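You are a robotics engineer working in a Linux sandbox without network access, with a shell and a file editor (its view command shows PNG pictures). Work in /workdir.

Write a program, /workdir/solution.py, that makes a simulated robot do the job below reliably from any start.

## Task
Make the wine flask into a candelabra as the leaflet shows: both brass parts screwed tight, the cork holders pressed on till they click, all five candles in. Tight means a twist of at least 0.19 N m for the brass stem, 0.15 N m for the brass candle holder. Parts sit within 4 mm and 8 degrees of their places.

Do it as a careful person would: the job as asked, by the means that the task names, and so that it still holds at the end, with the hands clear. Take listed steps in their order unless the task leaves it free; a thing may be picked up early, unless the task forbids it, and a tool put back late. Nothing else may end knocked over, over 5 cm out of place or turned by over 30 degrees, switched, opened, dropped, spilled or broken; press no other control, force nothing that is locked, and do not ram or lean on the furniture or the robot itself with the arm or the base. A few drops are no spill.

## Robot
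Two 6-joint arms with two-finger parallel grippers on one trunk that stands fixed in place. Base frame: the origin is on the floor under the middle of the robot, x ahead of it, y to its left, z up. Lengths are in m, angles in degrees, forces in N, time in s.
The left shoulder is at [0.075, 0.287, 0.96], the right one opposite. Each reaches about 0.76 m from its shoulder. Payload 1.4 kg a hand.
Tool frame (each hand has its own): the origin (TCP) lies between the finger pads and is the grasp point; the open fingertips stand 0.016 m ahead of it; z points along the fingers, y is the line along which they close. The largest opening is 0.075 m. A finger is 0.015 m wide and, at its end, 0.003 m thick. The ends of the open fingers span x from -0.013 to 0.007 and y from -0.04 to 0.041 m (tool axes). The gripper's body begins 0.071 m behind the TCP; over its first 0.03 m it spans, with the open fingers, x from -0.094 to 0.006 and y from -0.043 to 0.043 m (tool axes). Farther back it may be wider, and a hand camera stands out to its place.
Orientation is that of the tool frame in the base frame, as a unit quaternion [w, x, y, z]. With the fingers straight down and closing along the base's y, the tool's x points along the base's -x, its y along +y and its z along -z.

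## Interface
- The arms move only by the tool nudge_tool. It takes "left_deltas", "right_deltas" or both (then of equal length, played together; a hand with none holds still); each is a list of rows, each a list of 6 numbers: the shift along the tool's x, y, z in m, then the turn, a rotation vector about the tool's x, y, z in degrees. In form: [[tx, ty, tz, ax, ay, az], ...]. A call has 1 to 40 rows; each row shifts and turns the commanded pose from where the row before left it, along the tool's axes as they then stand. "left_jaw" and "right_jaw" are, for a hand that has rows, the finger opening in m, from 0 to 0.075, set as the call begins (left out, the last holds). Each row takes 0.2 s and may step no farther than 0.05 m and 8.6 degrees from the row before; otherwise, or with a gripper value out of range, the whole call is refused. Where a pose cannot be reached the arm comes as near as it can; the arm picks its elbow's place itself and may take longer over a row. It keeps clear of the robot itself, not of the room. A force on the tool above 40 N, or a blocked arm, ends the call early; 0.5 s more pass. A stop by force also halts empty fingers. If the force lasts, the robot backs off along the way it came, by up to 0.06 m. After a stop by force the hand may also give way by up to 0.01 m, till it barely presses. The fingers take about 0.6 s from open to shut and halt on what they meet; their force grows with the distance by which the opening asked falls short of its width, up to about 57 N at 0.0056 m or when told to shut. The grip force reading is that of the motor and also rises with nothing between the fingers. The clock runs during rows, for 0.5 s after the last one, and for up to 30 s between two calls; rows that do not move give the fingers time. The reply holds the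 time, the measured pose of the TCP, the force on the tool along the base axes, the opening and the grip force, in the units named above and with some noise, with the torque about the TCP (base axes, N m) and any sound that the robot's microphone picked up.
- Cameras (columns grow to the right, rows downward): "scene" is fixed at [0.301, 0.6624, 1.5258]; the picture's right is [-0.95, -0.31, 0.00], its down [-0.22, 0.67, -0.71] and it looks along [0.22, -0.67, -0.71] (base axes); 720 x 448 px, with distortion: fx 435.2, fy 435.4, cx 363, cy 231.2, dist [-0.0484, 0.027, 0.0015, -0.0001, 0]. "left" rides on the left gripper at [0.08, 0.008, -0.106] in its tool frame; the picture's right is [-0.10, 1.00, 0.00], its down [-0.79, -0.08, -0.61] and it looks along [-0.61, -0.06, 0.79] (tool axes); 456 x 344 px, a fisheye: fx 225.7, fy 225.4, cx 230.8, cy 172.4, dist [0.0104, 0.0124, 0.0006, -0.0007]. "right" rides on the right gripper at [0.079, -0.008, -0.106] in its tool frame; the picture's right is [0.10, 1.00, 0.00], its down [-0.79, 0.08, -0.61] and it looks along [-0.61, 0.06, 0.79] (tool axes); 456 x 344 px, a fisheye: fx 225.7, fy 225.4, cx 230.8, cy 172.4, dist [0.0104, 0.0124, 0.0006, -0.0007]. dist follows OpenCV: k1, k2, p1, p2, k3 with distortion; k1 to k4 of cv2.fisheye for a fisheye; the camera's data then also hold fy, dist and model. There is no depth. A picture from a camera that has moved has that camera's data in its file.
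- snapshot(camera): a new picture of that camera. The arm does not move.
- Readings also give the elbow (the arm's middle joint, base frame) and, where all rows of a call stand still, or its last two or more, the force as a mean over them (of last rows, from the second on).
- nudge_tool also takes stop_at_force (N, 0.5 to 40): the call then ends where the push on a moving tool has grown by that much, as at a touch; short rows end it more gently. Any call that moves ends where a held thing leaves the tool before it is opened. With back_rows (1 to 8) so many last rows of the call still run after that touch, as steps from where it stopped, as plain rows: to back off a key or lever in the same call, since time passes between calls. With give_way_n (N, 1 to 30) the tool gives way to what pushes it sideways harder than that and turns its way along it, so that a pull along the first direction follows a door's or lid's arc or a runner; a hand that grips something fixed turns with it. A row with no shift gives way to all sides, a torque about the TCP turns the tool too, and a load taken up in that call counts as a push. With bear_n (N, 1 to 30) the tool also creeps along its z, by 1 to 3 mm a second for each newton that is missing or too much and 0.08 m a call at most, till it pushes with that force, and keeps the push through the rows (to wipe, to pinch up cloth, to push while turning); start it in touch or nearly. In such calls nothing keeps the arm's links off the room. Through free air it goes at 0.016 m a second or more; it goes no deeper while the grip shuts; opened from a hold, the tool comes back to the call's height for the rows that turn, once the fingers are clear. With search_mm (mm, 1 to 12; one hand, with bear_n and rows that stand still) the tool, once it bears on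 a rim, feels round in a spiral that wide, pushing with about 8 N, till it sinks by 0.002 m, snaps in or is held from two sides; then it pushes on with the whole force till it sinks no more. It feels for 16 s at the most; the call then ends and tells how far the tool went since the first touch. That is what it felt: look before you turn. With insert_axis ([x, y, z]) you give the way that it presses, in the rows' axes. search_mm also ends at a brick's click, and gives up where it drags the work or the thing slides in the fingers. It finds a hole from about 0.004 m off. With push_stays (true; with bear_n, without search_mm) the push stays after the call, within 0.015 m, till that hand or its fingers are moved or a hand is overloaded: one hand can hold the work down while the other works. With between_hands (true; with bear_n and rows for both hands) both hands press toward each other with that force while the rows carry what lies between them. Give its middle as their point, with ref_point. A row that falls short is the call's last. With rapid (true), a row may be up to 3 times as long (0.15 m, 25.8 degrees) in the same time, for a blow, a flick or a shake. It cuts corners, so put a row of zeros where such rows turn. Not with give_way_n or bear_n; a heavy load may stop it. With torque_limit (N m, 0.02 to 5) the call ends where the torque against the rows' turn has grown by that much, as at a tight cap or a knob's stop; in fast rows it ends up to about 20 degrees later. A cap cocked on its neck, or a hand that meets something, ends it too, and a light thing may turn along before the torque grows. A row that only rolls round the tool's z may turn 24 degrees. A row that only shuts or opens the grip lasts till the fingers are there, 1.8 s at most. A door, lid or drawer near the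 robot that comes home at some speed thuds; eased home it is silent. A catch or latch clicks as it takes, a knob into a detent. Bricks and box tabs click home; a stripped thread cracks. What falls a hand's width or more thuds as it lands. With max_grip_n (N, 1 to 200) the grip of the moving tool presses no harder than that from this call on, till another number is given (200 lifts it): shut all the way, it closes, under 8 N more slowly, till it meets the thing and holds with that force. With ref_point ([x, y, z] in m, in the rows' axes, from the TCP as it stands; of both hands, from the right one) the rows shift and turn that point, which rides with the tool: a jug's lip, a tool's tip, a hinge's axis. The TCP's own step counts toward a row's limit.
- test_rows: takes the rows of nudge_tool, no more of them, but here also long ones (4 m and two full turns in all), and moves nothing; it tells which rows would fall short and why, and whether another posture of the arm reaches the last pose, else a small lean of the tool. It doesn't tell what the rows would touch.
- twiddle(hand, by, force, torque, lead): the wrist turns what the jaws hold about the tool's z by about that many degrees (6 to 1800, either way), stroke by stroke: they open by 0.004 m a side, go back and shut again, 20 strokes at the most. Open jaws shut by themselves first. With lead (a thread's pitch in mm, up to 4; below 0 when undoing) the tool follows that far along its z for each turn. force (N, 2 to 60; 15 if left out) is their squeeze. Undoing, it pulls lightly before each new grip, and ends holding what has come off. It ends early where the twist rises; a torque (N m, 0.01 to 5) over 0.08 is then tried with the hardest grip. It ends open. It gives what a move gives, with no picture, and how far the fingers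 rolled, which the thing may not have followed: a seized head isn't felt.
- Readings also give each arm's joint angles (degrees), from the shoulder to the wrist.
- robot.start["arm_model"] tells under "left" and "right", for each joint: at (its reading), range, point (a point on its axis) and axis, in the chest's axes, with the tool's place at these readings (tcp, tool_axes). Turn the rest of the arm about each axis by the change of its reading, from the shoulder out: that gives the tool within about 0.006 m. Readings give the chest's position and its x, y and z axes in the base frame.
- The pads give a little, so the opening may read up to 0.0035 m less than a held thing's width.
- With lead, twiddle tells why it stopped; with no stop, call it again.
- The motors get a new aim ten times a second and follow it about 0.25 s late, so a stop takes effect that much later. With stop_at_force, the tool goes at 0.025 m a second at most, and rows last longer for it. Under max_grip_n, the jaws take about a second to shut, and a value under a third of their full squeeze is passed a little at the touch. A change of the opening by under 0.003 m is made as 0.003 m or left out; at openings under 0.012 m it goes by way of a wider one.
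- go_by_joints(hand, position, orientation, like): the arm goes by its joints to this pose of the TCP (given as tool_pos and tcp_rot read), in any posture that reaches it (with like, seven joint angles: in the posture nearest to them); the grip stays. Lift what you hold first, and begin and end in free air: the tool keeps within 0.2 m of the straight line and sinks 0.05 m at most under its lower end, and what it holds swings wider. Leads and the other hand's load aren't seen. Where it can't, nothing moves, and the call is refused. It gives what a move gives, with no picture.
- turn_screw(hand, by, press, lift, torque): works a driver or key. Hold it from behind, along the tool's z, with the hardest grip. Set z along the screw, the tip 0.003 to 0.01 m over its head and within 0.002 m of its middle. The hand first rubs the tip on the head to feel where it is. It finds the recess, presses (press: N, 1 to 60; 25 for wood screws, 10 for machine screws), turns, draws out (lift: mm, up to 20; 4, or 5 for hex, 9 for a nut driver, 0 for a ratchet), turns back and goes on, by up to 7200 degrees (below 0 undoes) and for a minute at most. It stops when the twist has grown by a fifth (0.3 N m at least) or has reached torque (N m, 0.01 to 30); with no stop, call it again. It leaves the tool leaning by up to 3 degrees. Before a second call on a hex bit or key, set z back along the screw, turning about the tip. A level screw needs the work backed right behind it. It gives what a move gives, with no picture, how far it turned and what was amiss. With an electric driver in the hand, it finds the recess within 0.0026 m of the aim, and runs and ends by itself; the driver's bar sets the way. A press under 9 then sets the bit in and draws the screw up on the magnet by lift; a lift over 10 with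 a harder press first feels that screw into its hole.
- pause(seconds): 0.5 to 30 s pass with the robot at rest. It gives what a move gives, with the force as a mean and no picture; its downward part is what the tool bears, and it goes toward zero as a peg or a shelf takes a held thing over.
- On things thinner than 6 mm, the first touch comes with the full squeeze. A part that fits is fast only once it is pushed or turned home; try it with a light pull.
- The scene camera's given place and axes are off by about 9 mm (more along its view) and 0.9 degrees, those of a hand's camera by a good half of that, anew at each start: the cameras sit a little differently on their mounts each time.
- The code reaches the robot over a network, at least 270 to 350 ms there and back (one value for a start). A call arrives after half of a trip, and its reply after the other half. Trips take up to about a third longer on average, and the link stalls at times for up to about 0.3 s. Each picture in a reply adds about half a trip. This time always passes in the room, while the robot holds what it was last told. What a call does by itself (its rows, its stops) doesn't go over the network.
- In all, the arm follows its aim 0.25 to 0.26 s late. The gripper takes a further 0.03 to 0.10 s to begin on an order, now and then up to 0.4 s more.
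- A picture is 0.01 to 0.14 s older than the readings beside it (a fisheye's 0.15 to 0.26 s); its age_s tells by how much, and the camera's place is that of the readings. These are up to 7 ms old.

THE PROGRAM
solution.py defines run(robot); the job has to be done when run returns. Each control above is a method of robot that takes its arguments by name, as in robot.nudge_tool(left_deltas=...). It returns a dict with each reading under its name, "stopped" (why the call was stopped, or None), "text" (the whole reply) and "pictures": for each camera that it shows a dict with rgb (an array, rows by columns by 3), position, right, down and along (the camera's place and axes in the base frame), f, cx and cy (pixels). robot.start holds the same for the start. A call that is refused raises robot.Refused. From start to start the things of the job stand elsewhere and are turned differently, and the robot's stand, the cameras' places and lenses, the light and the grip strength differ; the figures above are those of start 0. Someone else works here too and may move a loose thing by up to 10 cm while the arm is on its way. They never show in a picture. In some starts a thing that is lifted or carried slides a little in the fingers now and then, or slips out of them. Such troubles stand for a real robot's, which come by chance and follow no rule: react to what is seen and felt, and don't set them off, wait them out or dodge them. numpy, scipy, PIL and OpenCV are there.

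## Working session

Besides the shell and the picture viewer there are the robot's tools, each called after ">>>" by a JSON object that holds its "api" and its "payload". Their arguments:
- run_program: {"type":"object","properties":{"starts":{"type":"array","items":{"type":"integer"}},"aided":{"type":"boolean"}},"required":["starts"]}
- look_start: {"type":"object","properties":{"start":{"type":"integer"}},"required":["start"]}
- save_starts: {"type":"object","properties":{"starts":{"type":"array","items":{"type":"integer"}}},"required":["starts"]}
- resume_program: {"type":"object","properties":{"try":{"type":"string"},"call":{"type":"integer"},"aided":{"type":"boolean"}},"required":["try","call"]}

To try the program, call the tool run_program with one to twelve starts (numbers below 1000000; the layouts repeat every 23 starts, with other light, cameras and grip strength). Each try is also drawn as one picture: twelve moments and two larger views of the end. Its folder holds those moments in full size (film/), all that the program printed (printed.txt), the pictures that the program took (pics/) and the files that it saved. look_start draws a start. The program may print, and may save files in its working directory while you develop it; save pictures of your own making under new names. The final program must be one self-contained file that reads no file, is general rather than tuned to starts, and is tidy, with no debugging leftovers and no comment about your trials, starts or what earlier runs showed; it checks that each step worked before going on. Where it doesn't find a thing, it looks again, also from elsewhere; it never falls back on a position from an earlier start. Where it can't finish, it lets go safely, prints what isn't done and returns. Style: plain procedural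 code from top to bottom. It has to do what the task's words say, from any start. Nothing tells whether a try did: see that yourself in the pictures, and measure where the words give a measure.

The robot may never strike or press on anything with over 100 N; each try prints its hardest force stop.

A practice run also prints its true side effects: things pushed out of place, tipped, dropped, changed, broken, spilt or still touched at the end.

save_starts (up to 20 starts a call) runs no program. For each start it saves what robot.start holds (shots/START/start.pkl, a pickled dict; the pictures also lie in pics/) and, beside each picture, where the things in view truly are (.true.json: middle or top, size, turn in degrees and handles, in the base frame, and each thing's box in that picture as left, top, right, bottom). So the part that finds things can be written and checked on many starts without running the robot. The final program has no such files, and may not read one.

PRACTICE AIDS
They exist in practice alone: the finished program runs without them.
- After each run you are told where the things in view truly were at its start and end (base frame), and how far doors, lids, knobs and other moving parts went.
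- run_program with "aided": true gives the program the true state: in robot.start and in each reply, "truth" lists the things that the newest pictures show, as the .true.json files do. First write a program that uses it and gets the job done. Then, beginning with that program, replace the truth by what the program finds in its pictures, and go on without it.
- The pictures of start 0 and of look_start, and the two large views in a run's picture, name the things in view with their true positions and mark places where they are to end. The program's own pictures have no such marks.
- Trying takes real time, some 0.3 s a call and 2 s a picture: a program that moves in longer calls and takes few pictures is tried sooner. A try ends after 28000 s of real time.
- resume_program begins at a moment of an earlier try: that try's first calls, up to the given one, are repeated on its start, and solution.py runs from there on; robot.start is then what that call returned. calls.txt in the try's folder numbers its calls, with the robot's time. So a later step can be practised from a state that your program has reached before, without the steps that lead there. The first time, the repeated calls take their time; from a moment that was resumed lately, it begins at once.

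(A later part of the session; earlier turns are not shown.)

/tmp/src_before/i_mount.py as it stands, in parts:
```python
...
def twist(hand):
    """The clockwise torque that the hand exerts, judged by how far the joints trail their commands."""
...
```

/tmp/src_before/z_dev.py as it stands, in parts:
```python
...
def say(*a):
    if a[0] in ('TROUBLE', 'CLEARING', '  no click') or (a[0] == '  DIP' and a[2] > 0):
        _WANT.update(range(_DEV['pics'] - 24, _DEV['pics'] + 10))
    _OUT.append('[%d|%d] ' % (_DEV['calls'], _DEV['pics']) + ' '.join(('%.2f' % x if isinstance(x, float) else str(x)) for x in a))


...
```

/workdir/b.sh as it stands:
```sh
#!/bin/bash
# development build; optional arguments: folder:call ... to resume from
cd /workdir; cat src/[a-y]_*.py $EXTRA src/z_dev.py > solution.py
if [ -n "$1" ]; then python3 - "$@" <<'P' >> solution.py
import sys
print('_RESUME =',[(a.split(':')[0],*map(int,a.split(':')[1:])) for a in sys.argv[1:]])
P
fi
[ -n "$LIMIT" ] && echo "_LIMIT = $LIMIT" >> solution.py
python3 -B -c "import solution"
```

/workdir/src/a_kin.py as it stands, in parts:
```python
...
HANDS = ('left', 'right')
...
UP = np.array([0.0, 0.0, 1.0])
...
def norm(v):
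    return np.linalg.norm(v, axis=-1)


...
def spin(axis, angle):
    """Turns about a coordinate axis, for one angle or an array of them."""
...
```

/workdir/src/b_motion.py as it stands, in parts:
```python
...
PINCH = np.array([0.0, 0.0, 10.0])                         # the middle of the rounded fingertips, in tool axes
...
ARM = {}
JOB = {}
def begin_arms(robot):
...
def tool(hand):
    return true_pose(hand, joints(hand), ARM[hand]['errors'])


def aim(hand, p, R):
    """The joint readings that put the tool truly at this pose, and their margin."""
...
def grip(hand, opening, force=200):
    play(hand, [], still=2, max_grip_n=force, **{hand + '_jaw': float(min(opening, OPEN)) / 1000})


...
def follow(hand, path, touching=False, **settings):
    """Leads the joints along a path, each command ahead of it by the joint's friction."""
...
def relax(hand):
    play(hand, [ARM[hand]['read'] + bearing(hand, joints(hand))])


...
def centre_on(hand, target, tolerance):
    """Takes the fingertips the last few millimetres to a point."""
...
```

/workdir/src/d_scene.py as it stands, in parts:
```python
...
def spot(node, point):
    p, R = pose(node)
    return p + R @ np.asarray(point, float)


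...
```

```bash
cd /workdir && cat src/g_plan.py src/h_task.py
```

```text
# ---------------------------------------------------------------- planning ways, views and grasps

CAMERA_TILT = 37.7
LIFT = 50
BODY = ([0, 0, 830], [190, 410, 45]), ([-100, 0, 1200], [90, 130, 400])     # middle and half size of stand and trunk
LINKS = np.array([(0, 70), (0.33, 55), (0.66, 55), (1, 75), (1.25, 80),     # balls along the chain's points
                  (1.5, 62), (1.7, 54), (1.85, 48), (2, 48), (2.5, 52), (3, 56), (4, 42)])
SWEEP = np.array([7, 7, 6, 4, 3, 2])        # about how far the hand goes for a degree of each joint
HOLDS = {                                   # width, heights at which to pinch, squeeze and weight in N
    'flask': (30, [168], 200, 15), 'stem': (36, [11], 200, 1), 'pan': (58, [9.5], 40, 0.5),
    'dark': (18, [9.5], 200, 0.3), 'pale': (18, [9.5], 200, 0.3), 'bead': (26, [13], 40, 0.1),
    'dish': (44, [9], 40, 0.2), 'holder': (27.6, [17], 200, 1), 'cork': (24, [17], 200, 0),
    'red': (13, [30, 45, 60], 30, 0.1), 'white': (13, [30, 45, 60], 30, 0.1)}


@cache
def hand_balls(opening):
    """Balls (x, y, z, radius) that fill a hand with its camera, in tool axes."""
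    sections = np.array(FINGER + ((16, -2, 2, 0, 1),))
    filling = [(x, y, -80, 22) for x in (-86, -61, -36, -11) for y in (-32, 0, 32)]
    filling += [(x, side * (opening / 2 + 17), z, 14) for x, z in ((-90, -66), (-90, -80), (-68, -66), (0, -66))
                for side in (-1, 1)]
    filling += [(-44, 0, -125, 40), (10, 0, -122, 18), (35, 0, -122, 18), (60, 0, -120, 18),
                (88, -9, -117, 18), (88, 9, -117, 18)]
    for z in (15, 11, 3, -6, -16, -28, -41, -54):
        back, front, inner, outer = (np.interp(z, sections[:, 0], column) for column in sections.T[1:])
        r = (outer - inner) / 2
        filling += [(x, side * (opening / 2 + inner + r), z, r)
                    for x in np.linspace(back + r, front - r, 2 + (z < 0)) for side in (-1, 1)]
    return np.array(filling)


def balls(hand, q, opening, held=None):
    """The centres and radii of balls that fill an arm and what it holds."""
    local = hand_balls(round(opening))
    if held:
        local = np.r_[local, np.pad(held['p'] + held['form']['skin'] @ held['R'].T, ((0, 0), (0, 1)))]
    p, R = true_pose(hand, q, ARM[hand]['errors'])
    links = (1 - abs(LINKS[:, :1] - np.arange(6))).clip(0) @ np.stack(chain(hand, q)[0], -2)
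    return np.concatenate([links, p[..., None, :] + local[:, :3] @ R.mT], -2), np.r_[LINKS[:, 1], local[:, 3]]


def room(points, things, hand=None):
    """About how far points are from these things, from this hand's arm and from all that stands around."""
    height = points[..., 2] - TABLE
    limits = [clearance(points, things), height, 870 - points[..., 0]]
    limits += [norm((abs(points - centre) - half).clip(0)) for centre, half in BODY]
    if JOB.get('surveyed') and every('flask'):
        limits += [np.maximum(on_grid(JOB['leaflet'], points - height[..., None] * [0.3, 0, 0]), height - 330),
                   np.maximum(on_grid(JOB['clutter'], points) - 15, height - 100)]
    else:
        limits.append(np.maximum(230 - points[..., 0], height - 215))
    if hand:
        centres, radii = balls(hand, joints(hand), ARM[hand]['opening'], ARM[hand]['held'])
        limits.append((cdist(points.reshape(-1, 3), centres) - radii - 26).min(1).reshape(height.shape))
    return np.min(limits, 0)


def gaps(hand, q, opening, things=None):
    """How far an arm keeps from these things; with none given, with its load and from all else."""
    held = ARM[hand]['held'] if things is None else None
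    centres, radii = balls(hand, q, opening, held)
    centres, radii = centres[:, 5:], radii[5:]
    free = room(centres, others(held), OTHER[hand]) if things is None else room(centres, things)
    free = np.minimum(free, norm((centres - SHOULDER[hand])[..., :2]) - 70 + 200 * (radii > 46)) - radii
    if held:
        return np.minimum(free.min(1), 8 + 0.4 * on_grid(JOB['inside'], forward(hand, q)[0]))
    return free.min(1)


def spare(hand, q, ends, wanted):
    """By how much the gaps are wider than needed; near the ends of a way, less is needed."""
    gap = gaps(hand, np.r_[ends, q], ARM[hand]['opening'])
    return gap[2:] - np.minimum(wanted, (gap[:2] - 3 + wanted / 100 * cdist(q * SWEEP, ends * SWEEP)).min(1))


def waypoints(hand, ends):
    """Random joint angles above and behind both ends of a way, and in the free air between."""
    p, R = forward(hand, ends)
    offsets = DICE.normal(size=(30, 2, 3)) * 0.3 + DICE.random((30, 2, 1)) * UP - DICE.random((30, 2, 1)) * R[..., 2]
    near = inverse(hand, p + unit(offsets) * np.geomspace(25, 330, 30)[:, None, None], R)
    swing, reach, height, pitch = DICE.uniform([-60, 220, -110, 0], [60, 450, 140, 60], (40, 4)).T
    far = inverse(hand, SHOULDER[hand] + reach[:, None] * level(swing) + np.outer(height, UP), attitude(swing, pitch))
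    return np.concatenate([q[margin > 3] for q, margin in (near, far)])


def route(hand, p, R):
    """A clear way through joint space to a tool pose, or None. Only the legs of the shortest way so far are tested."""
    goal, margin = aim(hand, p, R)
    ends = np.array([joints(hand), goal])
    for wanted in (22, 22, 14, 7) if margin > 0 else ():
        nodes = np.r_[waypoints(hand, ends), ARM[hand].get('trail', ends)[1:-1]]
        nodes = np.r_[ends, nodes[spare(hand, nodes, ends, wanted) > 0]]
        legs = (nodes - nodes[:, None]) * SWEEP
        costs, tested = norm(legs) + 60, np.zeros(legs.shape[:2], bool)
        for _ in range(100):
            onward, path = dijkstra(costs, indices=1, return_predecessors=True)[1], [0]
            if onward[0] < 0:
                break
            while path[-1] != 1:
                path.append(onward[path[-1]])
            untested = [leg for leg in zip(path, path[1:]) if not tested[leg]]
            if not untested:
                return nodes[path]
            a, b = untested[0]
            tested[a, b] = tested[b, a] = True
            q = np.linspace(nodes[a], nodes[b], int(norm(legs[a, b]) / 12) + 5)
            margins = spare(hand, q, ends, wanted)
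            if margins.min() < 0:
                snag = ((q[margins.argmin()] - nodes) * SWEEP)[:, None]
                share = (np.vecdot(snag, legs) / (norm(legs) ** 2 + 1)).clip(0, 1)
                costs[(norm(share[..., None] * legs - snag) < 45) & ~tested] *= 1.3
                costs[a, b] = costs[b, a] = np.inf
    return None


def take(hand, path):
    """Goes along a way, easing into and out of each leg."""
    ARM[hand]['trail'], rows = path, []
    for a, b in zip(path, path[1:]):
        count = int(max(norm((b - a) * SWEEP) / 36, norm(b - a) / 6)) + 3
        rows += list(a + np.outer(0.5 - 0.5 * np.cos(np.linspace(0, np.pi, count)[1:]), b - a))
    follow(hand, rows, still=3)


def travel(hand, p, R):
    path = route(hand, p, R)
    if path is None:
        raise RuntimeError('no clear way for the %s arm' % hand)
    take(hand, path)
    anchor(hand)


def park(hand):
    p = np.array([250, -400 * SIDE[hand], 1030])
    if norm(tool(hand)[0] - p) > 30:
        travel(hand, p, attitude(0, 20))


def viewpoint(hand, target, slopes, across=np.zeros(3), sink=0):
    """The cost and the pose of the best view of a point: near, clear, not through the fingers, across a direction,
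    and with room for the other hand to sink that far."""
    distance, swing, slope, aside, above = DICE.uniform([170, -80, slopes[0], -25, 12],
                                                        [360, 80, slopes[1], 25, 28], (900, 5)).T
    swing += heading(target - SHOULDER[hand])
    sight = attitude(swing, 90 - slope)[..., 2]
    R = attitude(swing + aside, 90 - slope - CAMERA_TILT + above)
    p = target - distance[:, None] * sight - R @ ARM[hand]['camera']['p']
    margin = aim(hand, p, R)[1]
    cost = np.where(margin > 4, distance / 80 + 3 * (sight @ across) ** 2 + (aside / 50) ** 2, np.inf)
    ok = np.isfinite(cost)
    gap = np.min([gaps(hand, aim(hand, p[ok] + rise * UP, R[ok])[0], ARM[hand]['opening']) for rise in {0, sink}], 0)
    view = room(target - sight[ok, None] * np.arange(45, 170, 12)[:, None], THINGS, OTHER[hand]).min(1)
    cost[ok] += np.where(gap > 18, 20 / gap.clip(1), np.inf) + 12 / (view.clip(0) + 3)
    return cost.min(), hand, p[cost.argmin()], R[cost.argmin()]


def face(hands, *view):
    """Takes the one of these hands that gets the best view there. Returns that hand, or None."""
    for _ in range(3):
        cost, hand, p, R = min(viewpoint(hand, *view) for hand in hands)
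        path = route(hand, p, R) if cost < np.inf else None
        say('  watch', hand, cost, norm(p + R @ ARM[hand]['camera']['p'] - view[0]).round(), path is not None)
        if path is not None:
            take(hand, path)
            return hand
    return None


def wide(kind):
    """How far the fingers open around a part."""
    return min(OPEN, HOLDS[kind][0] + (14 if kind in CANDLES else 24))


@cache
def grasps(kind):
    """Tool poses in a part's axes, by grasp and by the part's symmetry, and how poor each grasp is.
    From a poorness of 4 on, a grasp only serves to shift the part."""
    wooden, heights = kind in WOODEN, HOLDS[kind][1]
    ways = [(-27 * wooden, height, 0, pitch, 0, min(2, ((pitch - 37) / 20) ** 2) + 1.5 * (pitch < 0))
            for height in heights for pitch in range(-110, 146, 5)]
    if wooden:
        ways += [(-PEG, 23, yaw, pitch, 0, 8) for yaw in range(0, 360, 15) for pitch in (0, 15, 30, 45, 55)]
    elif kind == 'stem':
        ways += [(-12, 11, 0, 90, roll, 6) for roll in (-90, 90)]
    elif kind not in ('flask', *CANDLES):
        top = SHAPES[kind]['size'][2]
        for pitch in (44, 46, 48, *range(50, 62)):
            ways += [(0, 1.35 * heights[0], 0, pitch, 0, 4), (-3, min(1.55 * heights[0], top + 3), 0, pitch, 0, 7)]
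        ways += [(-x, top - z, 0, pitch + 180, 0, 4 + poor) for x, z, _, pitch, _, poor in ways if 25 < abs(pitch) < 56]
        ways += [(0, top / 2, 0, 90, roll, 8) for roll in (-90, 90) if top > 20]
    x, height, yaw, pitch, roll, poor = np.array(ways).T
    symmetries = spin(2, np.arange(0, 360, 180 if wooden else 10))
    R = symmetries @ attitude(yaw, pitch, roll)[:, None]
    return np.matvec(symmetries, np.c_[x, 0 * x, height][:, None]) - R @ PINCH, R, poor[:, None]


def efforts(hand, kind, p, R, rise, things, least=4):
    """How awkward it is to come down to each tool pose from this far above;
    infinite where it is out of reach or leaves less than the least gap."""
    cost = np.where(abs(R[..., 2, 1]) < 0.4, (R[..., 2, 1] / 0.15) ** 2, np.inf)
    for height, opening in ((4, wide(kind)), (rise, wide(kind)), (rise / 3, HOLDS[kind][0])):
        ok = np.isfinite(cost)
        q, margin = aim(hand, p[ok] + height * UP, R[ok])
        gap, reached = np.full(len(q), -99.0), margin > max(least, 1)
        gap[reached] = gaps(hand, q[reached], opening, things)
        strain = 5 / margin.clip(1) + ((q[:, 4] - 90) / 90) ** 2 + (q[:, 5] / 120) ** 2 + (q[:, 0] / 70) ** 2
        strain += (q[:, 0] - 48).clip(0) ** 2 / 30 + (50 - q[:, 2]).clip(0) ** 2 / 80
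        cost[ok] += np.where(gap > least, strain + 6 / gap.clip(1) - gap.clip(None, 0), np.inf)
    return cost


def options(kind, p, R, rise, things):
    """The efforts of holding a part at this pose, by hand, grasp and symmetry. After setbacks, narrower gaps do."""
    points, axes, _ = grasps(kind)
    least = min(4, 5 - JOB['setbacks'])
    return np.array([efforts(hand, kind, p + points @ R.T, R @ axes, rise, things, least) for hand in HANDS])


def picks(thing, ghosts=()):
    return options(thing['kind'], *pose(thing), LIFT, others(thing) + list(ghosts)) + grasps(thing['kind'])[2]


def best_grasp(kind, here, there):
    """The cost, the hand and the grasp that suit two sets of options best. After setbacks, chance has a say."""
    total = here + there.min(2, keepdims=True)
    total += JOB['setbacks'] * (0.3 * DICE.random(total.shape) + DICE.uniform(-0.7, 0.7, (2, 1, 1)))
    hand, *index = np.unravel_index(total.argmin(), total.shape)
    return total.min(), HANDS[hand], [part[tuple(index)] for part in grasps(kind)[:2]]


def holding(thing, p, R):
    """The tool pose that brings a held thing to this pose."""
    R = R @ thing['R'].T
    return p - R @ thing['p'], R


def turns_of(thing, p, R, rise):
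    """The turns that leave a held part looking as at this pose, after their efforts."""
    turns = R @ spin(2, np.arange(0, 360, 180 if thing['kind'] in WOODEN else 5))
    return efforts(thing['parent'], thing['kind'], *holding(thing, p + 3 * UP, turns), rise, others(thing), -6), turns


def handiest(thing, p, R, rise):
    cost, turns = turns_of(thing, p, R, rise)
    if np.isinf(cost.min()):
        raise RuntimeError('the %s does not lie in the fingers as it should' % NAMES[thing['kind']])
    return turns[cost.argmin()]


def free_places(thing, ghosts, count):
    """Random poses in which a part would rest on the bare table, the roomiest first: upright, as it lies or lay,
    on its side if that is upside down, and as it hangs in fingers that point down."""
    before = thing['lay'] if thing['parent'] in HANDS else pose(thing)[1]
    ways = [np.eye(3), ON_ITS_ROD if thing['kind'] == 'stem' else before]
    if before[2, 2] < -0.7:
        ways += [spin(0, 90)] * 3
    if thing['parent'] in HANDS:
        ways.append(attitude(0, 10) @ thing['R'])
    found, within_reach = [], (GRID[..., 0] < 600) & (abs(GRID[..., 1] + 50) < 480)
    for cell in DICE.permutation(GRID[(JOB['free'] > 20) & within_reach])[:2500]:
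        p, R = settle(thing['kind'], cell, spin(2, DICE.uniform(0, 360)) @ ways[len(found) % len(ways)])
        skin = p + thing['form']['skin'] @ R.T
        wanted = dict(free=8, clutter=70, inside=35 if abs(R[2, 2]) > 0.7 else 85)
        margin = min(25, *(on_grid(JOB[layer], skin).min() - least for layer, least in wanted.items()))
        if margin > 0 and (margin := min(margin, clearance(skin, others(thing) + ghosts).min() - 24)) > 0:
            found.append((-margin, len(found), p, R))
            if len(found) == 2 * count:
                break
    return [(p, R) for _, _, p, R in sorted(found)[:count]]


# ---------------------------------------------------------------- looking round

SURVEY = [(300, 120, 0, 3, 75), (370, 240, -25, 12, 0), (300, 400, 0, 0, 75),       # the left hand's x, y, yaw,
          (370, 300, 45, 20, 40), (430, 120, 10, 27, 0)]                            # pitch and opening


def survey():
    """Each hand looks over its half of the table, at several openings so that it gets to know its fingers."""
    JOB['surveyed'] = False
    for hand in HANDS:
        p, R = tool(hand)
        if p[2] < 990:
            glide(hand, np.r_[p[:2], 1000], R, step=30)
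    for hand in sorted(HANDS, key=lambda hand: SIDE[hand] * tool(hand)[0][1]):
        park(hand)
    for hand in HANDS:
        for x, y, yaw, pitch, opening in SURVEY:
            travel(hand, np.array([x, -SIDE[hand] * y, 1005]), attitude(-SIDE[hand] * yaw, pitch))
            grip(hand, opening)
            study(photograph(hand))
        park(hand)
    JOB['surveyed'] = True


def look_at(target):
    """Studies a spot of the table from above, with whichever hand sees it better."""
    hand = face(HANDS, target + 15 * UP, (45, 85))
    if hand:
        study(photograph(hand))
        park(hand)


def search(kinds, views):
    """Looks into the least seen corners till all things of these kinds are known."""
    for _ in range(views):
        for kind, count in KIT.items():
            ranked = sorted(every(kind), key=lambda thing: -thing['belief'] - 9 * thing['mounted'])
            for thing in ranked[count:]:
                say('surplus', kind, middle(thing))
                forget(thing)
                JOB['unseen'] += norm(GRID - middle(thing)) < 60
        if all(len(every(kind)) == KIT[kind] for kind in kinds):
            return
        wanted = (JOB['inside'] > 15) & (JOB['leaflet'] > 10) & (JOB['clutter'] > 10) & (clearance(GRID, THINGS) > 12)
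        wanted = wanted * (GRID[..., 0] < 790) * (abs(GRID[..., 1] + 40) < 560) * JOB['unseen'] * (1.1 - JOB['bare'])
        target = GRID.reshape(-1, 3)[(cv2.GaussianBlur(wanted, (0, 0), 8) * (wanted > 0)).argmax()]
        say('search', [k for k in kinds if len(every(k)) != KIT[k]], target)
        JOB['unseen'] *= np.where(norm(GRID - target) < 70, 0.4, 1)
        look_at(target)


def mislay(thing):
    """Gives up what was known of a thing, so that it is searched for anew, first of all nearby."""
    JOB['unseen'] = 0.03 + np.exp(-(norm((GRID - middle(thing))[..., :2]) / 150) ** 2)
    forget(thing)


def lose(thing, why):
    """Breaks off a step for a thing that is missing. A candle gets a second chance, as its rack may have moved."""
    thing['belief'] -= 1
    if thing['parent'] not in every('rack') or thing['belief'] < -2:
        mislay(thing)
    raise RuntimeError('the %s %s' % (NAMES[thing['kind']], why))


# ---------------------------------------------------------------- picking up and putting down

IN_FINGERS = np.diag([1.5, 0.4, 1.5, 2, 3, 2])      # how a thing may lie off in the fingers
PIVOTED = np.diag([0, 0, 0, 0, 9, 0])               # what the other hand's camera can tell of a slip
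SLID = np.c_[np.diag([1, 0.5, 1, 5, 9, 5]), [4.2, 0, 2.8, 0, 0, 0]]     # and what the hand's own can


def about_pinch(thing, spread):
    """The spread of a held thing's pose when it shifts in the fingers and turns about their tips."""
    return np.r_[spread[:3] + np.radians(np.cross(spread[3:].T, thing['p'] - PINCH)).T, spread[3:]]


def fetch(thing, hand, grasp):
    """Picks a thing up, looking at it again and again on the way down."""
    width, _, squeeze, weight = HOLDS[thing['kind']]
    if any(arm['held'] for arm in ARM.values()):
        raise RuntimeError('a hand is not free')
    keep()
    say('fetch', thing['kind'], hand, middle(thing).round(), 'pitch', between(pose(thing)[1] @ grasp[1][:, 2], -UP).round())
    park(OTHER[hand])
    grip(hand, wide(thing['kind']))
    travel(hand, spot(thing, grasp[0]) + LIFT * UP, pose(thing)[1] @ grasp[1])
    heights = [LIFT, 20, 0.3]
    while heights:
        picture, expected = photograph(hand), middle(thing)
        track(picture, ARM[hand]['fingers'], least=0.45)
        take_bearings(picture, thing)
        if not track(picture, thing, least=0.42, upset=8 * ON_TABLE)['good'] and heights[0] > 10:
            lose(thing, 'is not where it was')
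        p, R = spot(thing, grasp[0]), pose(thing)[1] @ grasp[1]
        say('  at', heights[0], (tool(hand)[0] - p).round(1), 'moved', (middle(thing) - expected).round(1))
        if norm(middle(thing) - expected) < 5:
            heights.pop(0)
        if heights:
            glide(hand, p + heights[0] * UP, R, step=6, still=1)
    if norm(tool(hand)[0] - p) > 22:
        raise RuntimeError('something is in the way to the %s' % NAMES[thing['kind']])
    centre_on(hand, p + R @ PINCH, 1.2)
    grip(hand, 0, squeeze)
    say('  got', ARM[hand]['opening'], (tool(hand)[0] - p).round(1))
    if not dict(dark=3, pale=3, stem=17).get(thing['kind'], width - 6) < ARM[hand]['opening'] < width + 5:
        let_go(hand, thing, LIFT)
        lose(thing, 'was not caught')
    thing['lay'] = pose(thing)[1]
    hang(thing, hand, np.zeros(6))
    loosen(thing, about_pinch(thing, IN_FINGERS))
    thing['p'][1] -= (thing['p'] + thing['R'] @ (grasp[0] + grasp[1] @ PINCH))[1]
    ARM[hand].update(held=thing, load=weight * UP)
    p, R = tool(hand)
    glide(hand, p + (20 if thing['kind'] == 'flask' else LIFT) * UP, R, still=3)
    check_hold(photograph(hand), thing)


def check_hold(picture, thing):
    """Makes sure that a thing is still in the fingers, and sees how it lies there."""
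    hand = thing['parent']
    if ARM[hand]['opening'] < 2:
        ARM[hand].update(held=None, load=0 * UP)
        JOB['fallen'].add(thing['kind'])
        lose(thing, 'slipped out of the fingers')
    loosen(thing, about_pinch(thing, 0.1 * IN_FINGERS))
    fit = track(picture, thing, least=0.4, upset=about_pinch(thing, SLID if picture['hand'] == hand else PIVOTED))
    say('  hold', picture['hand'][0], '%.2f %.0f' % (fit['score'], fit['surprise']), fit['upset'], thing['p'].round(1), thing['R'][:, 2].round(2))
    return fit['good']


def let_go(hand, thing, rise):
    """Takes the strain off the arm, opens the fingers and lifts them away."""
    ARM[hand].update(held=None, load=0 * UP)
    relax(hand)
    p, R = tool(hand)
    grip(hand, wide(thing['kind']))
    glide(hand, p + rise * UP, R, still=3)


def put_down(thing, p, R):
    """Stands a held thing on the table."""
    hand = thing['parent']
    R = handiest(thing, p, R, LIFT)
    say('put', thing['kind'], p.round())
    if thing['kind'] == 'flask':
        glide(hand, *holding(thing, p + 20 * UP, R), still=3)
    else:
        travel(hand, *holding(thing, p + LIFT * UP, R))
    for height in (8, 0):
        picture = photograph(hand)
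        take_bearings(picture)
        check_hold(picture, thing)
        glide(hand, *holding(thing, p + height * UP, R), step=8 if height else 3, touching=not height)
    while ARM[hand]['load'][2] > 2:
        ARM[hand]['load'] -= 5 * UP
        glide(hand, *holding(thing, p, R), touching=True)
    place(thing, None, *settle(thing['kind'], middle(thing), pose(thing)[1]), 3 * ON_TABLE)
    let_go(hand, thing, LIFT)
    picture = photograph(hand)
    take_bearings(picture, thing)
    chart(picture)
    if not track(picture, thing, least=0.42, upset=8 * ON_TABLE)['good']:
        JOB['fallen'].add(thing['kind'])
        lose(thing, 'is not where it was put')


def shift(thing, goal, ghosts):
    """Moves a part to a free place, if it can to one from which it can be taken to its goal."""
    kind, here, plans = thing['kind'], picks(thing), []
    for p, R in free_places(thing, ghosts, 40):
        there = options(kind, p, R, LIFT, others(thing) + ghosts)
        cost, hand, grasp = best_grasp(kind, here, there)
        onward = best_grasp(kind, there + grasps(kind)[2], goal)[0]
        onward = min(onward, 45 - 5 * R[2, 2] - np.isfinite(there).any(2).sum() / 20)
        plans.append((cost + 2 * onward + norm(p - middle(thing)) / 300, len(plans), hand, grasp, p, R))
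        if len(plans) > 11 and min(plans)[0] < 25:
            break
    if not plans or np.isinf(min(plans)[0]):
        raise RuntimeError('the %s cannot be got at' % NAMES[kind])
    _, _, hand, grasp, p, R = min(plans)
    say('shift', kind, min(plans)[0], len(plans))
    fetch(thing, hand, grasp)
    put_down(thing, p, R)


# ---------------------------------------------------------------- bringing the flask within reach of both hands

# The room that the candelabra will take, with the narrow strip between it and the robot.
CROWN = shape(drum(108, 212, 262) + drum(29, 180, 290) + loft(*[(z, -250, 0, -100, 100) for z in (0, 20)]))


def ghost(form, p):
    return dict(form=form, parent=None, p=p, R=np.eye(3))


def loose_parts():
    return [thing for thing in THINGS if thing['parent'] is None and thing['kind'] not in ('flask', 'rack')]


def in_the_way(flask, site):
    way = np.linspace(flask['p'], site, 12)
    return [thing for thing in loose_parts() + every('rack')
            if clearance(way[1:], [thing]).min() < min(76, clearance(way[:1], [thing])[0])]


def choose_site(flask):
    """A place before the robot that takes the least clearing."""
    stuck = [thing for thing in loose_parts() if np.isinf(picks(thing).min())] + every('rack')
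    sites = []
    for site in np.stack(np.mgrid[370:451:10, -60:41:10, TABLE:TABLE + 1], -1).reshape(-1, 3):
        near = [thing for thing in loose_parts() + every('rack') if clearance(site[None], [thing])[0] < 90]
        cost = sum(50 if thing in stuck else 0.5 for thing in in_the_way(flask, site) + near)
        cost += norm((site[:2] - [400, -10]) / [22, 30]) ** 2 + max(0, 68 - on_grid(JOB['inside'], site))
        sites.append((cost, *site))
    return np.array(min(sites)[1:])


def make_room(flask, site):
    """Moves the parts that lie in the flask's way, and those that the candelabra will bar the way to."""
    ghosts = [ghost(CROWN, site)] + [ghost(flask['form'], p) for p in np.linspace(flask['p'], site, 5)]
    for thing in sorted(loose_parts(), key=lambda thing: picks(thing).min()):
        if thing in in_the_way(flask, site) or picks(thing, ghosts).min() > picks(thing).min() + 2.5:
            shift(thing, np.zeros((1, 1, 1)), ghosts)


def set_flask():
    if not every('flask'):
        survey()
    if not every('flask'):
        raise RuntimeError('the flask was not found')
    search(KIT, 4)
    flask = every('flask')[0]
    site = choose_site(flask)
    say('site', site, 'from', flask['p'].round())
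    if norm(site - flask['p']) > 20:
        make_room(flask, site)
        pitch = between(grasps('flask')[1][..., 2], -UP)
        there = options('flask', site, flask['R'], LIFT, others(flask)) + ((pitch - 20) / 8) ** 2
        cost, hand, grasp = best_grasp('flask', picks(flask), there)
        if np.isinf(cost) or in_the_way(flask, site):
            raise RuntimeError('the flask cannot be moved')
        fetch(flask, hand, grasp)
        put_down(flask, site, np.eye(3))
    flask['mounted'] = True


def lay_out():
    search(KIT, 8)
    for flask in every('flask'):
        make_room(flask, flask['p'])
```

```bash
cd /workdir && cat src/z_dev.py | head -130; cat exp/strip.py; cat runs/048_start228/printed.txt; ls runs/048_start228 | head -30
```

```text
# ================================================================ development harness
import pickle as _pickle, time as _time, traceback as _tb, types as _types, zlib as _zlib, os as _os
np.set_printoptions(precision=2, suppress=True, linewidth=250, legacy='1.25')
_LOG = []
_OUT = []
_NOTES = []
_JPG = {}
_WANT = set()
_DEV = dict(calls=0, pics=0, kept={}, t=0, extra=[])
_RESUME = None
_LIMIT = 5000


def say(*a):
    if a[0] in ('TROUBLE', 'CLEARING', '  no click') or (a[0] == '  DIP' and a[2] > 0):
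        _WANT.update(range(_DEV['pics'] - 24, _DEV['pics'] + 10))
    _OUT.append('[%d|%d] ' % (_DEV['calls'], _DEV['pics']) + ' '.join(('%.2f' % x if isinstance(x, float) else str(x)) for x in a))


def keep():
    job = dict({k: v for k, v in JOB.items() if k != 'robot'}, steps=len(STEPS) - len(JOB['steps']))
    forms = [t.pop('form') for t in THINGS]
    _DEV['kept'][_DEV['calls']] = _zlib.compress(_pickle.dumps((ARM, job, THINGS)), 1)
    for t, f in zip(THINGS, forms):
        t['form'] = f
    _OUT.append('[%d] kept' % _DEV['calls']) if False else None


def note(picture, thing, fit):
    if 'pixels' in fit:
        _NOTES.append(dict({k: fit[k] for k in ('score', 'colour', 'shown', 'surprise', 'good', 'change', 'p', 'R') if k in fit}, pic=_DEV['pics'],
                           kind=(thing or fit)['kind'], pixels=(fit['pixels'] * 32).astype(np.int16)))


def resume(robot):
    if not _RESUME:
        return False
    q = np.delete(robot.start['left_joint angles'], 2), np.delete(robot.start['right_joint angles'], 2)
    for folder, call, *step in _RESUME:
        arm, job, things = _pickle.loads(_zlib.decompress(_pickle.load(open('/workdir/runs/%s/kept.pkl' % folder, 'rb'))[call]))
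        if abs(arm['left']['read'] - q[0]).max() + abs(arm['right']['read'] - q[1]).max() < 2:
            break
    else:
        raise ValueError('no such state')
    ARM.update(arm)
    JOB.update(job, robot=robot, clicks=0)
    JOB['steps'] = STEPS[(step or [job.get('steps')])[0]:]
    for a in ARM.values():
        a.setdefault('joints', a['read'])
        a['load'] = a['load'] * UP
    THINGS[:] = things
    for t in THINGS:
        t['form'] = SHAPES[t['kind']]
    _DEV['calls'] = call
    return True


_run = run
_print = print


def print(*a):
    if not a[0].startswith(('Trouble', 'While')):
        _print(' '.join(map(str, a))[:130 if a[0] == 'EXC' else 50])


def run(robot):
    cv2.setNumThreads(1)
    proxy = _types.SimpleNamespace(start=robot.start, Refused=robot.Refused)

    def slim(r):
        return dict(r, pictures={c: {k: v for k, v in p.items() if k != 'rgb'} for c, p in r.get('pictures', {}).items()})
    _LOG.append(('start', {}, slim(robot.start)))

    def wrapped(name):
        def call(**k):
            if _os.path.exists('/workdir/v/STOP') or _time.time() - t0 > _LIMIT:
                raise KeyboardInterrupt('stopped from outside')
            try:
                r = getattr(robot, name)(**k)
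            except robot.Refused as e:
                say('REFUSED', name, str(e)[:150])
                raise
            _DEV['calls'] += 1
            _DEV['t'] = r.get('t')
            state = {h: {key: np.copy(a.get(key, a['read'])) for key in ('command', 'read', 'errors', 'opening', 'joints', 'bias', 'friction')} for h, a in ARM.items()}
            entry = dict(arm=state, call=_DEV['calls'])
            if name == 'snapshot':
                _DEV['pics'] += 1
                _JPG[_DEV['pics']] = cv2.imencode('.jpg', np.uint8(r['pictures'][k['camera']]['rgb'])[..., ::-1], [cv2.IMWRITE_JPEG_QUALITY, 95, cv2.IMWRITE_JPEG_SAMPLING_FACTOR, cv2.IMWRITE_JPEG_SAMPLING_FACTOR_444])[1]
                if len(JOB['steps']) <= 6:
                    _WANT.add(_DEV['pics'])
                things = [dict({k: t[k] for k in ('number', 'kind', 'p', 'R', 'at', 'mounted')}, parent=t['parent']['number'] if isinstance(t['parent'], dict) else t['parent']) for t in THINGS]
                entry.update(pic=_DEV['pics'], things=_pickle.dumps((things, {h: (a['camera']['p'], a['camera']['R']) for h, a in ARM.items()})))
            _LOG.append((name, entry, slim(r)))
            extra = [x for x in r.get('text', '').split('\n') if not x.startswith(('t:', 'left_', 'right_', 'chest', 'left joints', 'right joints'))]
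            if extra and name != 'snapshot':
                say('TEXT', str(extra)[:300])
            return r
        return call
    for name in ('nudge_tool', 'snapshot', 'pause', 'test_rows', 'twiddle', 'go_by_joints'):
        setattr(proxy, name, wrapped(name))
    t0 = _time.time()
    try:
        _run(proxy)
    except (Exception, KeyboardInterrupt):
        say(_tb.format_exc())
        print('EXC', _tb.format_exc()[-120:])
    finally:
        keep()
        say('real', _time.time() - t0, 'cpu', _time.process_time(), 'robot', _DEV['t'])
        print('calls', _DEV['calls'], 'steps left', len(JOB['steps']))
        _pickle.dump(_LOG, open('log.pkl', 'wb'))
        _pickle.dump({n: _JPG[n] for n in sorted(_WANT & set(_JPG))[:420]}, open('jpg.pkl', 'wb'))
        _pickle.dump(_NOTES, open('notes.pkl', 'wb'))
        _pickle.dump(_DEV['kept'], open('kept.pkl', 'wb'))
        open('say.txt', 'w').write('\n'.join(_OUT) + '\n')


def probe(thing, hand, stroke, force, fine, limit):
    flask = mounted('flask')[0]
    loosen(thing, [0.05, 0.05, 0.4, 0.1, 0.1, 0])
    sight_screwed(thing, hand)
    if norm((spot(hand, PINCH) - waist(thing)) / [5, 5, 12]) > 1:
        glide(hand, waist(thing) - stroke[0] @ PINCH, stroke[0], step=4)
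    centre_on(hand, waist(thing), 1.8)
    grip(hand, 0, force)
    centre, felt = np.r_[waist(thing)[:2], spot(hand, PINCH)[2]], []
    ARM[hand]['load'] = -8 * UP
    for R in np.array_split(stroke, len(stroke) // 2 if fine else len(stroke) // 6 + 1):
        follow(hand, aim(hand, centre - R @ PINCH, R)[0], touching=True, still=0)
        felt.append(twist(hand))
        if felt[-1] > limit or norm((spot(hand, PINCH) - centre)[:2]) > 12:
            break
    ARM[hand]['load'] = 0 * UP
    relax(hand)
    drift = (spot(hand, PINCH) - centre)
    say('  stroke', np.array(felt), 'F', force, thing['p'].round(1), ARM[hand]['opening'], drift.round(1))
    drift[2] = 0
    if norm(drift) > 3:
        flask['p'] += drift
    loosen(flask, (0.3 + 0.4 * norm(drift)) * ON_TABLE)
    grip(hand, wide(thing['kind']))
    return felt


def probes(kind, coarse, forces, limit):
    thing, (down, pitch) = mounted(kind)[0], THREADS[kind]
    hand, stroke = reach_for(thing)
    say('screw', kind, hand, len(stroke))
    try:
        for k, force in enumerate([20] * coarse + forces):
            felt = probe(thing, hand, stroke, force, k >= coarse, limit)
            thing['p'][2] -= np.clip(thing['p'][2] - down, 0, 0.7 * pitch * 100 / 360)
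            if max(felt) > limit:
                break
            follow(hand, aim(hand, waist(thing) - stroke @ PINCH, stroke)[0][::-1], still=2)
    except RuntimeError as trouble:
        say('TROUBLE', trouble)
        clear_hands()
        return
    R = tool(hand)[1]
    glide(hand, waist(thing) - R @ PINCH + 20 * UP, R)
    sight_screwed(thing, hand)


STEPS[4] = ('probe stem', probes, 'stem', 4, [8, 8, 8, 11, 14, 18], 0.68)
STEPS[11:] = [('probe holder', probes, 'holder', 13, [8, 8, 8, 8, 11, 14, 18, 23, 30, 200, 200], 1.6)]
Trouble: the right arm was stopped: stopped in row 6 (right hand): the held thing left the tool; the commanded pose is now the measured one
Trouble: the brass holder does not get tight
Trouble: the brass holder does not get tight
Trouble: the brass holder does not get tight
Trouble: the brass holder does not get tight
Trouble: the brass holder does not get tight
Trouble: the brass holder does not get tight
Trouble: the brass holder does not get tight
Not done: screw the brass holder tight, see where the pegs are, put a drip dish on a peg, press a cork holder onto a peg, put a candle in, look the candelabra over
calls.txt
film
film.png
pics
printed.txt
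solution.py
```

```bash
cd /workdir && cat tools/tw.py; cat > exp/blind.py <<'E'


def truths(reply):
    out = []
    for t in reply.get('truth') or []:
        if any(w in t['name'] for w in ('holder', 'flask', 'arm', 'stem')) and 'cork' not in t['name']:
            out.append('%s %s %s' % (t['name'][:12], t.get('middle'), {k: v for k, v in t.items() if k not in ('name', 'middle', 'size', 'box', 'boxes', 'handles')}))
    return out


def run(robot):
    say('START', robot.start['text'])
    say(robot.start.get('truth'))
    begin_arms(robot); JOB['steps'] = []
    hand = min(HANDS, key=lambda h: ARM[h]['opening'] + 100 * (norm(tool(h)[0][:2] - [400, 0]) > 100))
    p, R = tool(hand)
    centre = p + R @ PINCH
    say(hand, centre, ARM[hand]['opening'])
    real = robot.nudge_tool
    last = {}
    def spy(**k):
        last['r'] = real(**k)
        return last['r']
    robot.nudge_tool = spy
    grip(hand, 51)
    stroke = spin(2, np.arange(100, -1, -5)) @ R
    for _ in range(3):
        follow(hand, aim(hand, centre - stroke @ PINCH, stroke)[0][::-1], still=2)
        centre_on(hand, centre, 1.8)
        grip(hand, 0)
        say('grip', ARM[hand]['opening'], last['r'][hand + '_gripper_force'], truths(last['r']))
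        ARM[hand]['load'] = -8 * UP
        for Rs in np.array_split(stroke, 10):
            follow(hand, aim(hand, centre - Rs @ PINCH, Rs)[0], touching=True, still=0)
            say('tw', twist(hand), (spot(hand, PINCH) - centre).round(1), truths(last['r']))
        ARM[hand]['load'] = 0 * UP
        relax(hand)
        grip(hand, 51)
E
EXTRA=exp/blind.py ./b.sh
```

```text
import pickle,glob,re,sys,numpy as np
w=lambda a:(a+180)%360-180
for d in sorted(glob.glob('runs/0%s*'%sys.argv[1].replace('_','_start'))):
    L=pickle.load(open(d+'/log.pkl','rb'));print('==',d)
    def ang(c):
        T={x['name']:x for x in L[c][2].get('truth') or []}
        return np.array([[v for k,v in T[n].items() if 'deg' in k or 'yaw' in k][0] if n in T else np.nan for n in('brass candle holder','brass stem')])
    base=[]
    for s in open(d+'/say.txt'):
        if '] screw ' in s: name=s.split()[2];base=[]
        if 'heard' in s or 'TROUBLE' in s: print(s.strip()[:110])
        if 'stroke' not in s: continue
        c=int(re.match(r'\[(\d+)',s).group(1));felt=np.array([float(x) for x in s.split('stroke')[1].split(']')[0].strip(' [').split()])
        F=re.search(r'F (\S+)',s);F=F and F.group(1)
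        dd=np.array([-w(ang(k)-ang(k-1)) for k in range(c-len(felt),c)]).sum(0)
        if F=='20' and len(sys.argv)<3: base+=list(felt);continue
        print(name[:4],'F',F,'base %.2f'%np.mean(base or [0]),' '.join('%.0f'%(100*f) for f in felt),'| stem %.0f'%dd[1],'' if name=='stem' else 'rel %.0f'%(dd[0]-dd[1]),s.strip().split('[')[-1][:-1])
```

>>> {"api": "resume_program", "payload": {"try": "048_start228", "call": 752, "aided": true}}

```text
start 228: the program ran to its end; ended at 1619 s after 46 calls; force stops 0; side effects: none; picture: runs/051_start228/film.png
truly, at the start (base frame, m): copper drip pan middle [0.666, -0.136, 0.745], turned -97.0 degrees; wooden bead middle [0.462, 0.032, 0.752], turned -147.0 degrees; dark arm middle [0.563, 0.158, 0.753], turned -86.0 degrees; pale arm middle [0.484, 0.373, 0.753], turned -159.0 degrees; tin drip dish middle [0.395, 0.124, 0.744], turned -65.0 degrees; red candle middle [0.558, -0.368, 0.787], turned -71.0 degrees; tin drip dish middle [0.305, 0.071, 0.744], turned -163.0 degrees; red candle middle [0.57, -0.402, 0.787], turned -71.0 degrees; tin drip dish middle [0.303, 0.197, 0.744], turned 156.0 degrees; red candle middle [0.582, -0.436, 0.787], turned -71.0 degrees; tin drip dish middle [0.331, -0.003, 0.744], turned 65.0 degrees; red candle middle [0.594, -0.47, 0.787], turned -71.0 degrees; tin drip dish middle [0.443, 0.256, 0.744], turned 75.0 degrees; white candle middle [0.606, -0.504, 0.787], turned -71.0 degrees; brass stem middle [0.321, 0.351, 0.758], turned -139.0 degrees; brass candle holder middle [0.58, -0.303, 0.754], turned 127.0 degrees
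truly, at the end (base frame, m): copper drip pan middle [0.391, -0.006, 0.951], turned -63.0 degrees; wooden bead middle [0.39, -0.005, 0.982], turned -64.0 degrees; dark arm middle [0.391, -0.006, 0.969], turned -93.0 degrees; pale arm middle [0.391, -0.006, 0.969], turned 176.0 degrees; tin drip dish middle [0.395, 0.124, 0.744], turned -65.0 degrees; red candle middle [0.558, -0.368, 0.787], turned -71.0 degrees; tin drip dish middle [0.418, -0.442, 0.744], turned 72.0 degrees; red candle middle [0.57, -0.402, 0.787], turned -71.0 degrees; tin drip dish middle [0.303, 0.197, 0.744], turned 156.0 degrees; red candle middle [0.582, -0.436, 0.787], turned -71.0 degrees; tin drip dish middle [0.507, -0.512, 0.744], turned -29.0 degrees; red candle middle [0.594, -0.47, 0.787], turned -71.0 degrees; tin drip dish middle [0.39, -0.006, 0.998], turned -157.0 degrees; white candle middle [0.606, -0.504, 0.787], turned -71.0 degrees; brass stem middle [0.39, -0.006, 0.965], turned -118.0 degrees; brass candle holder middle [0.387, -0.006, 1.011], turned 13.0 degrees
calls 46 steps left 0
```

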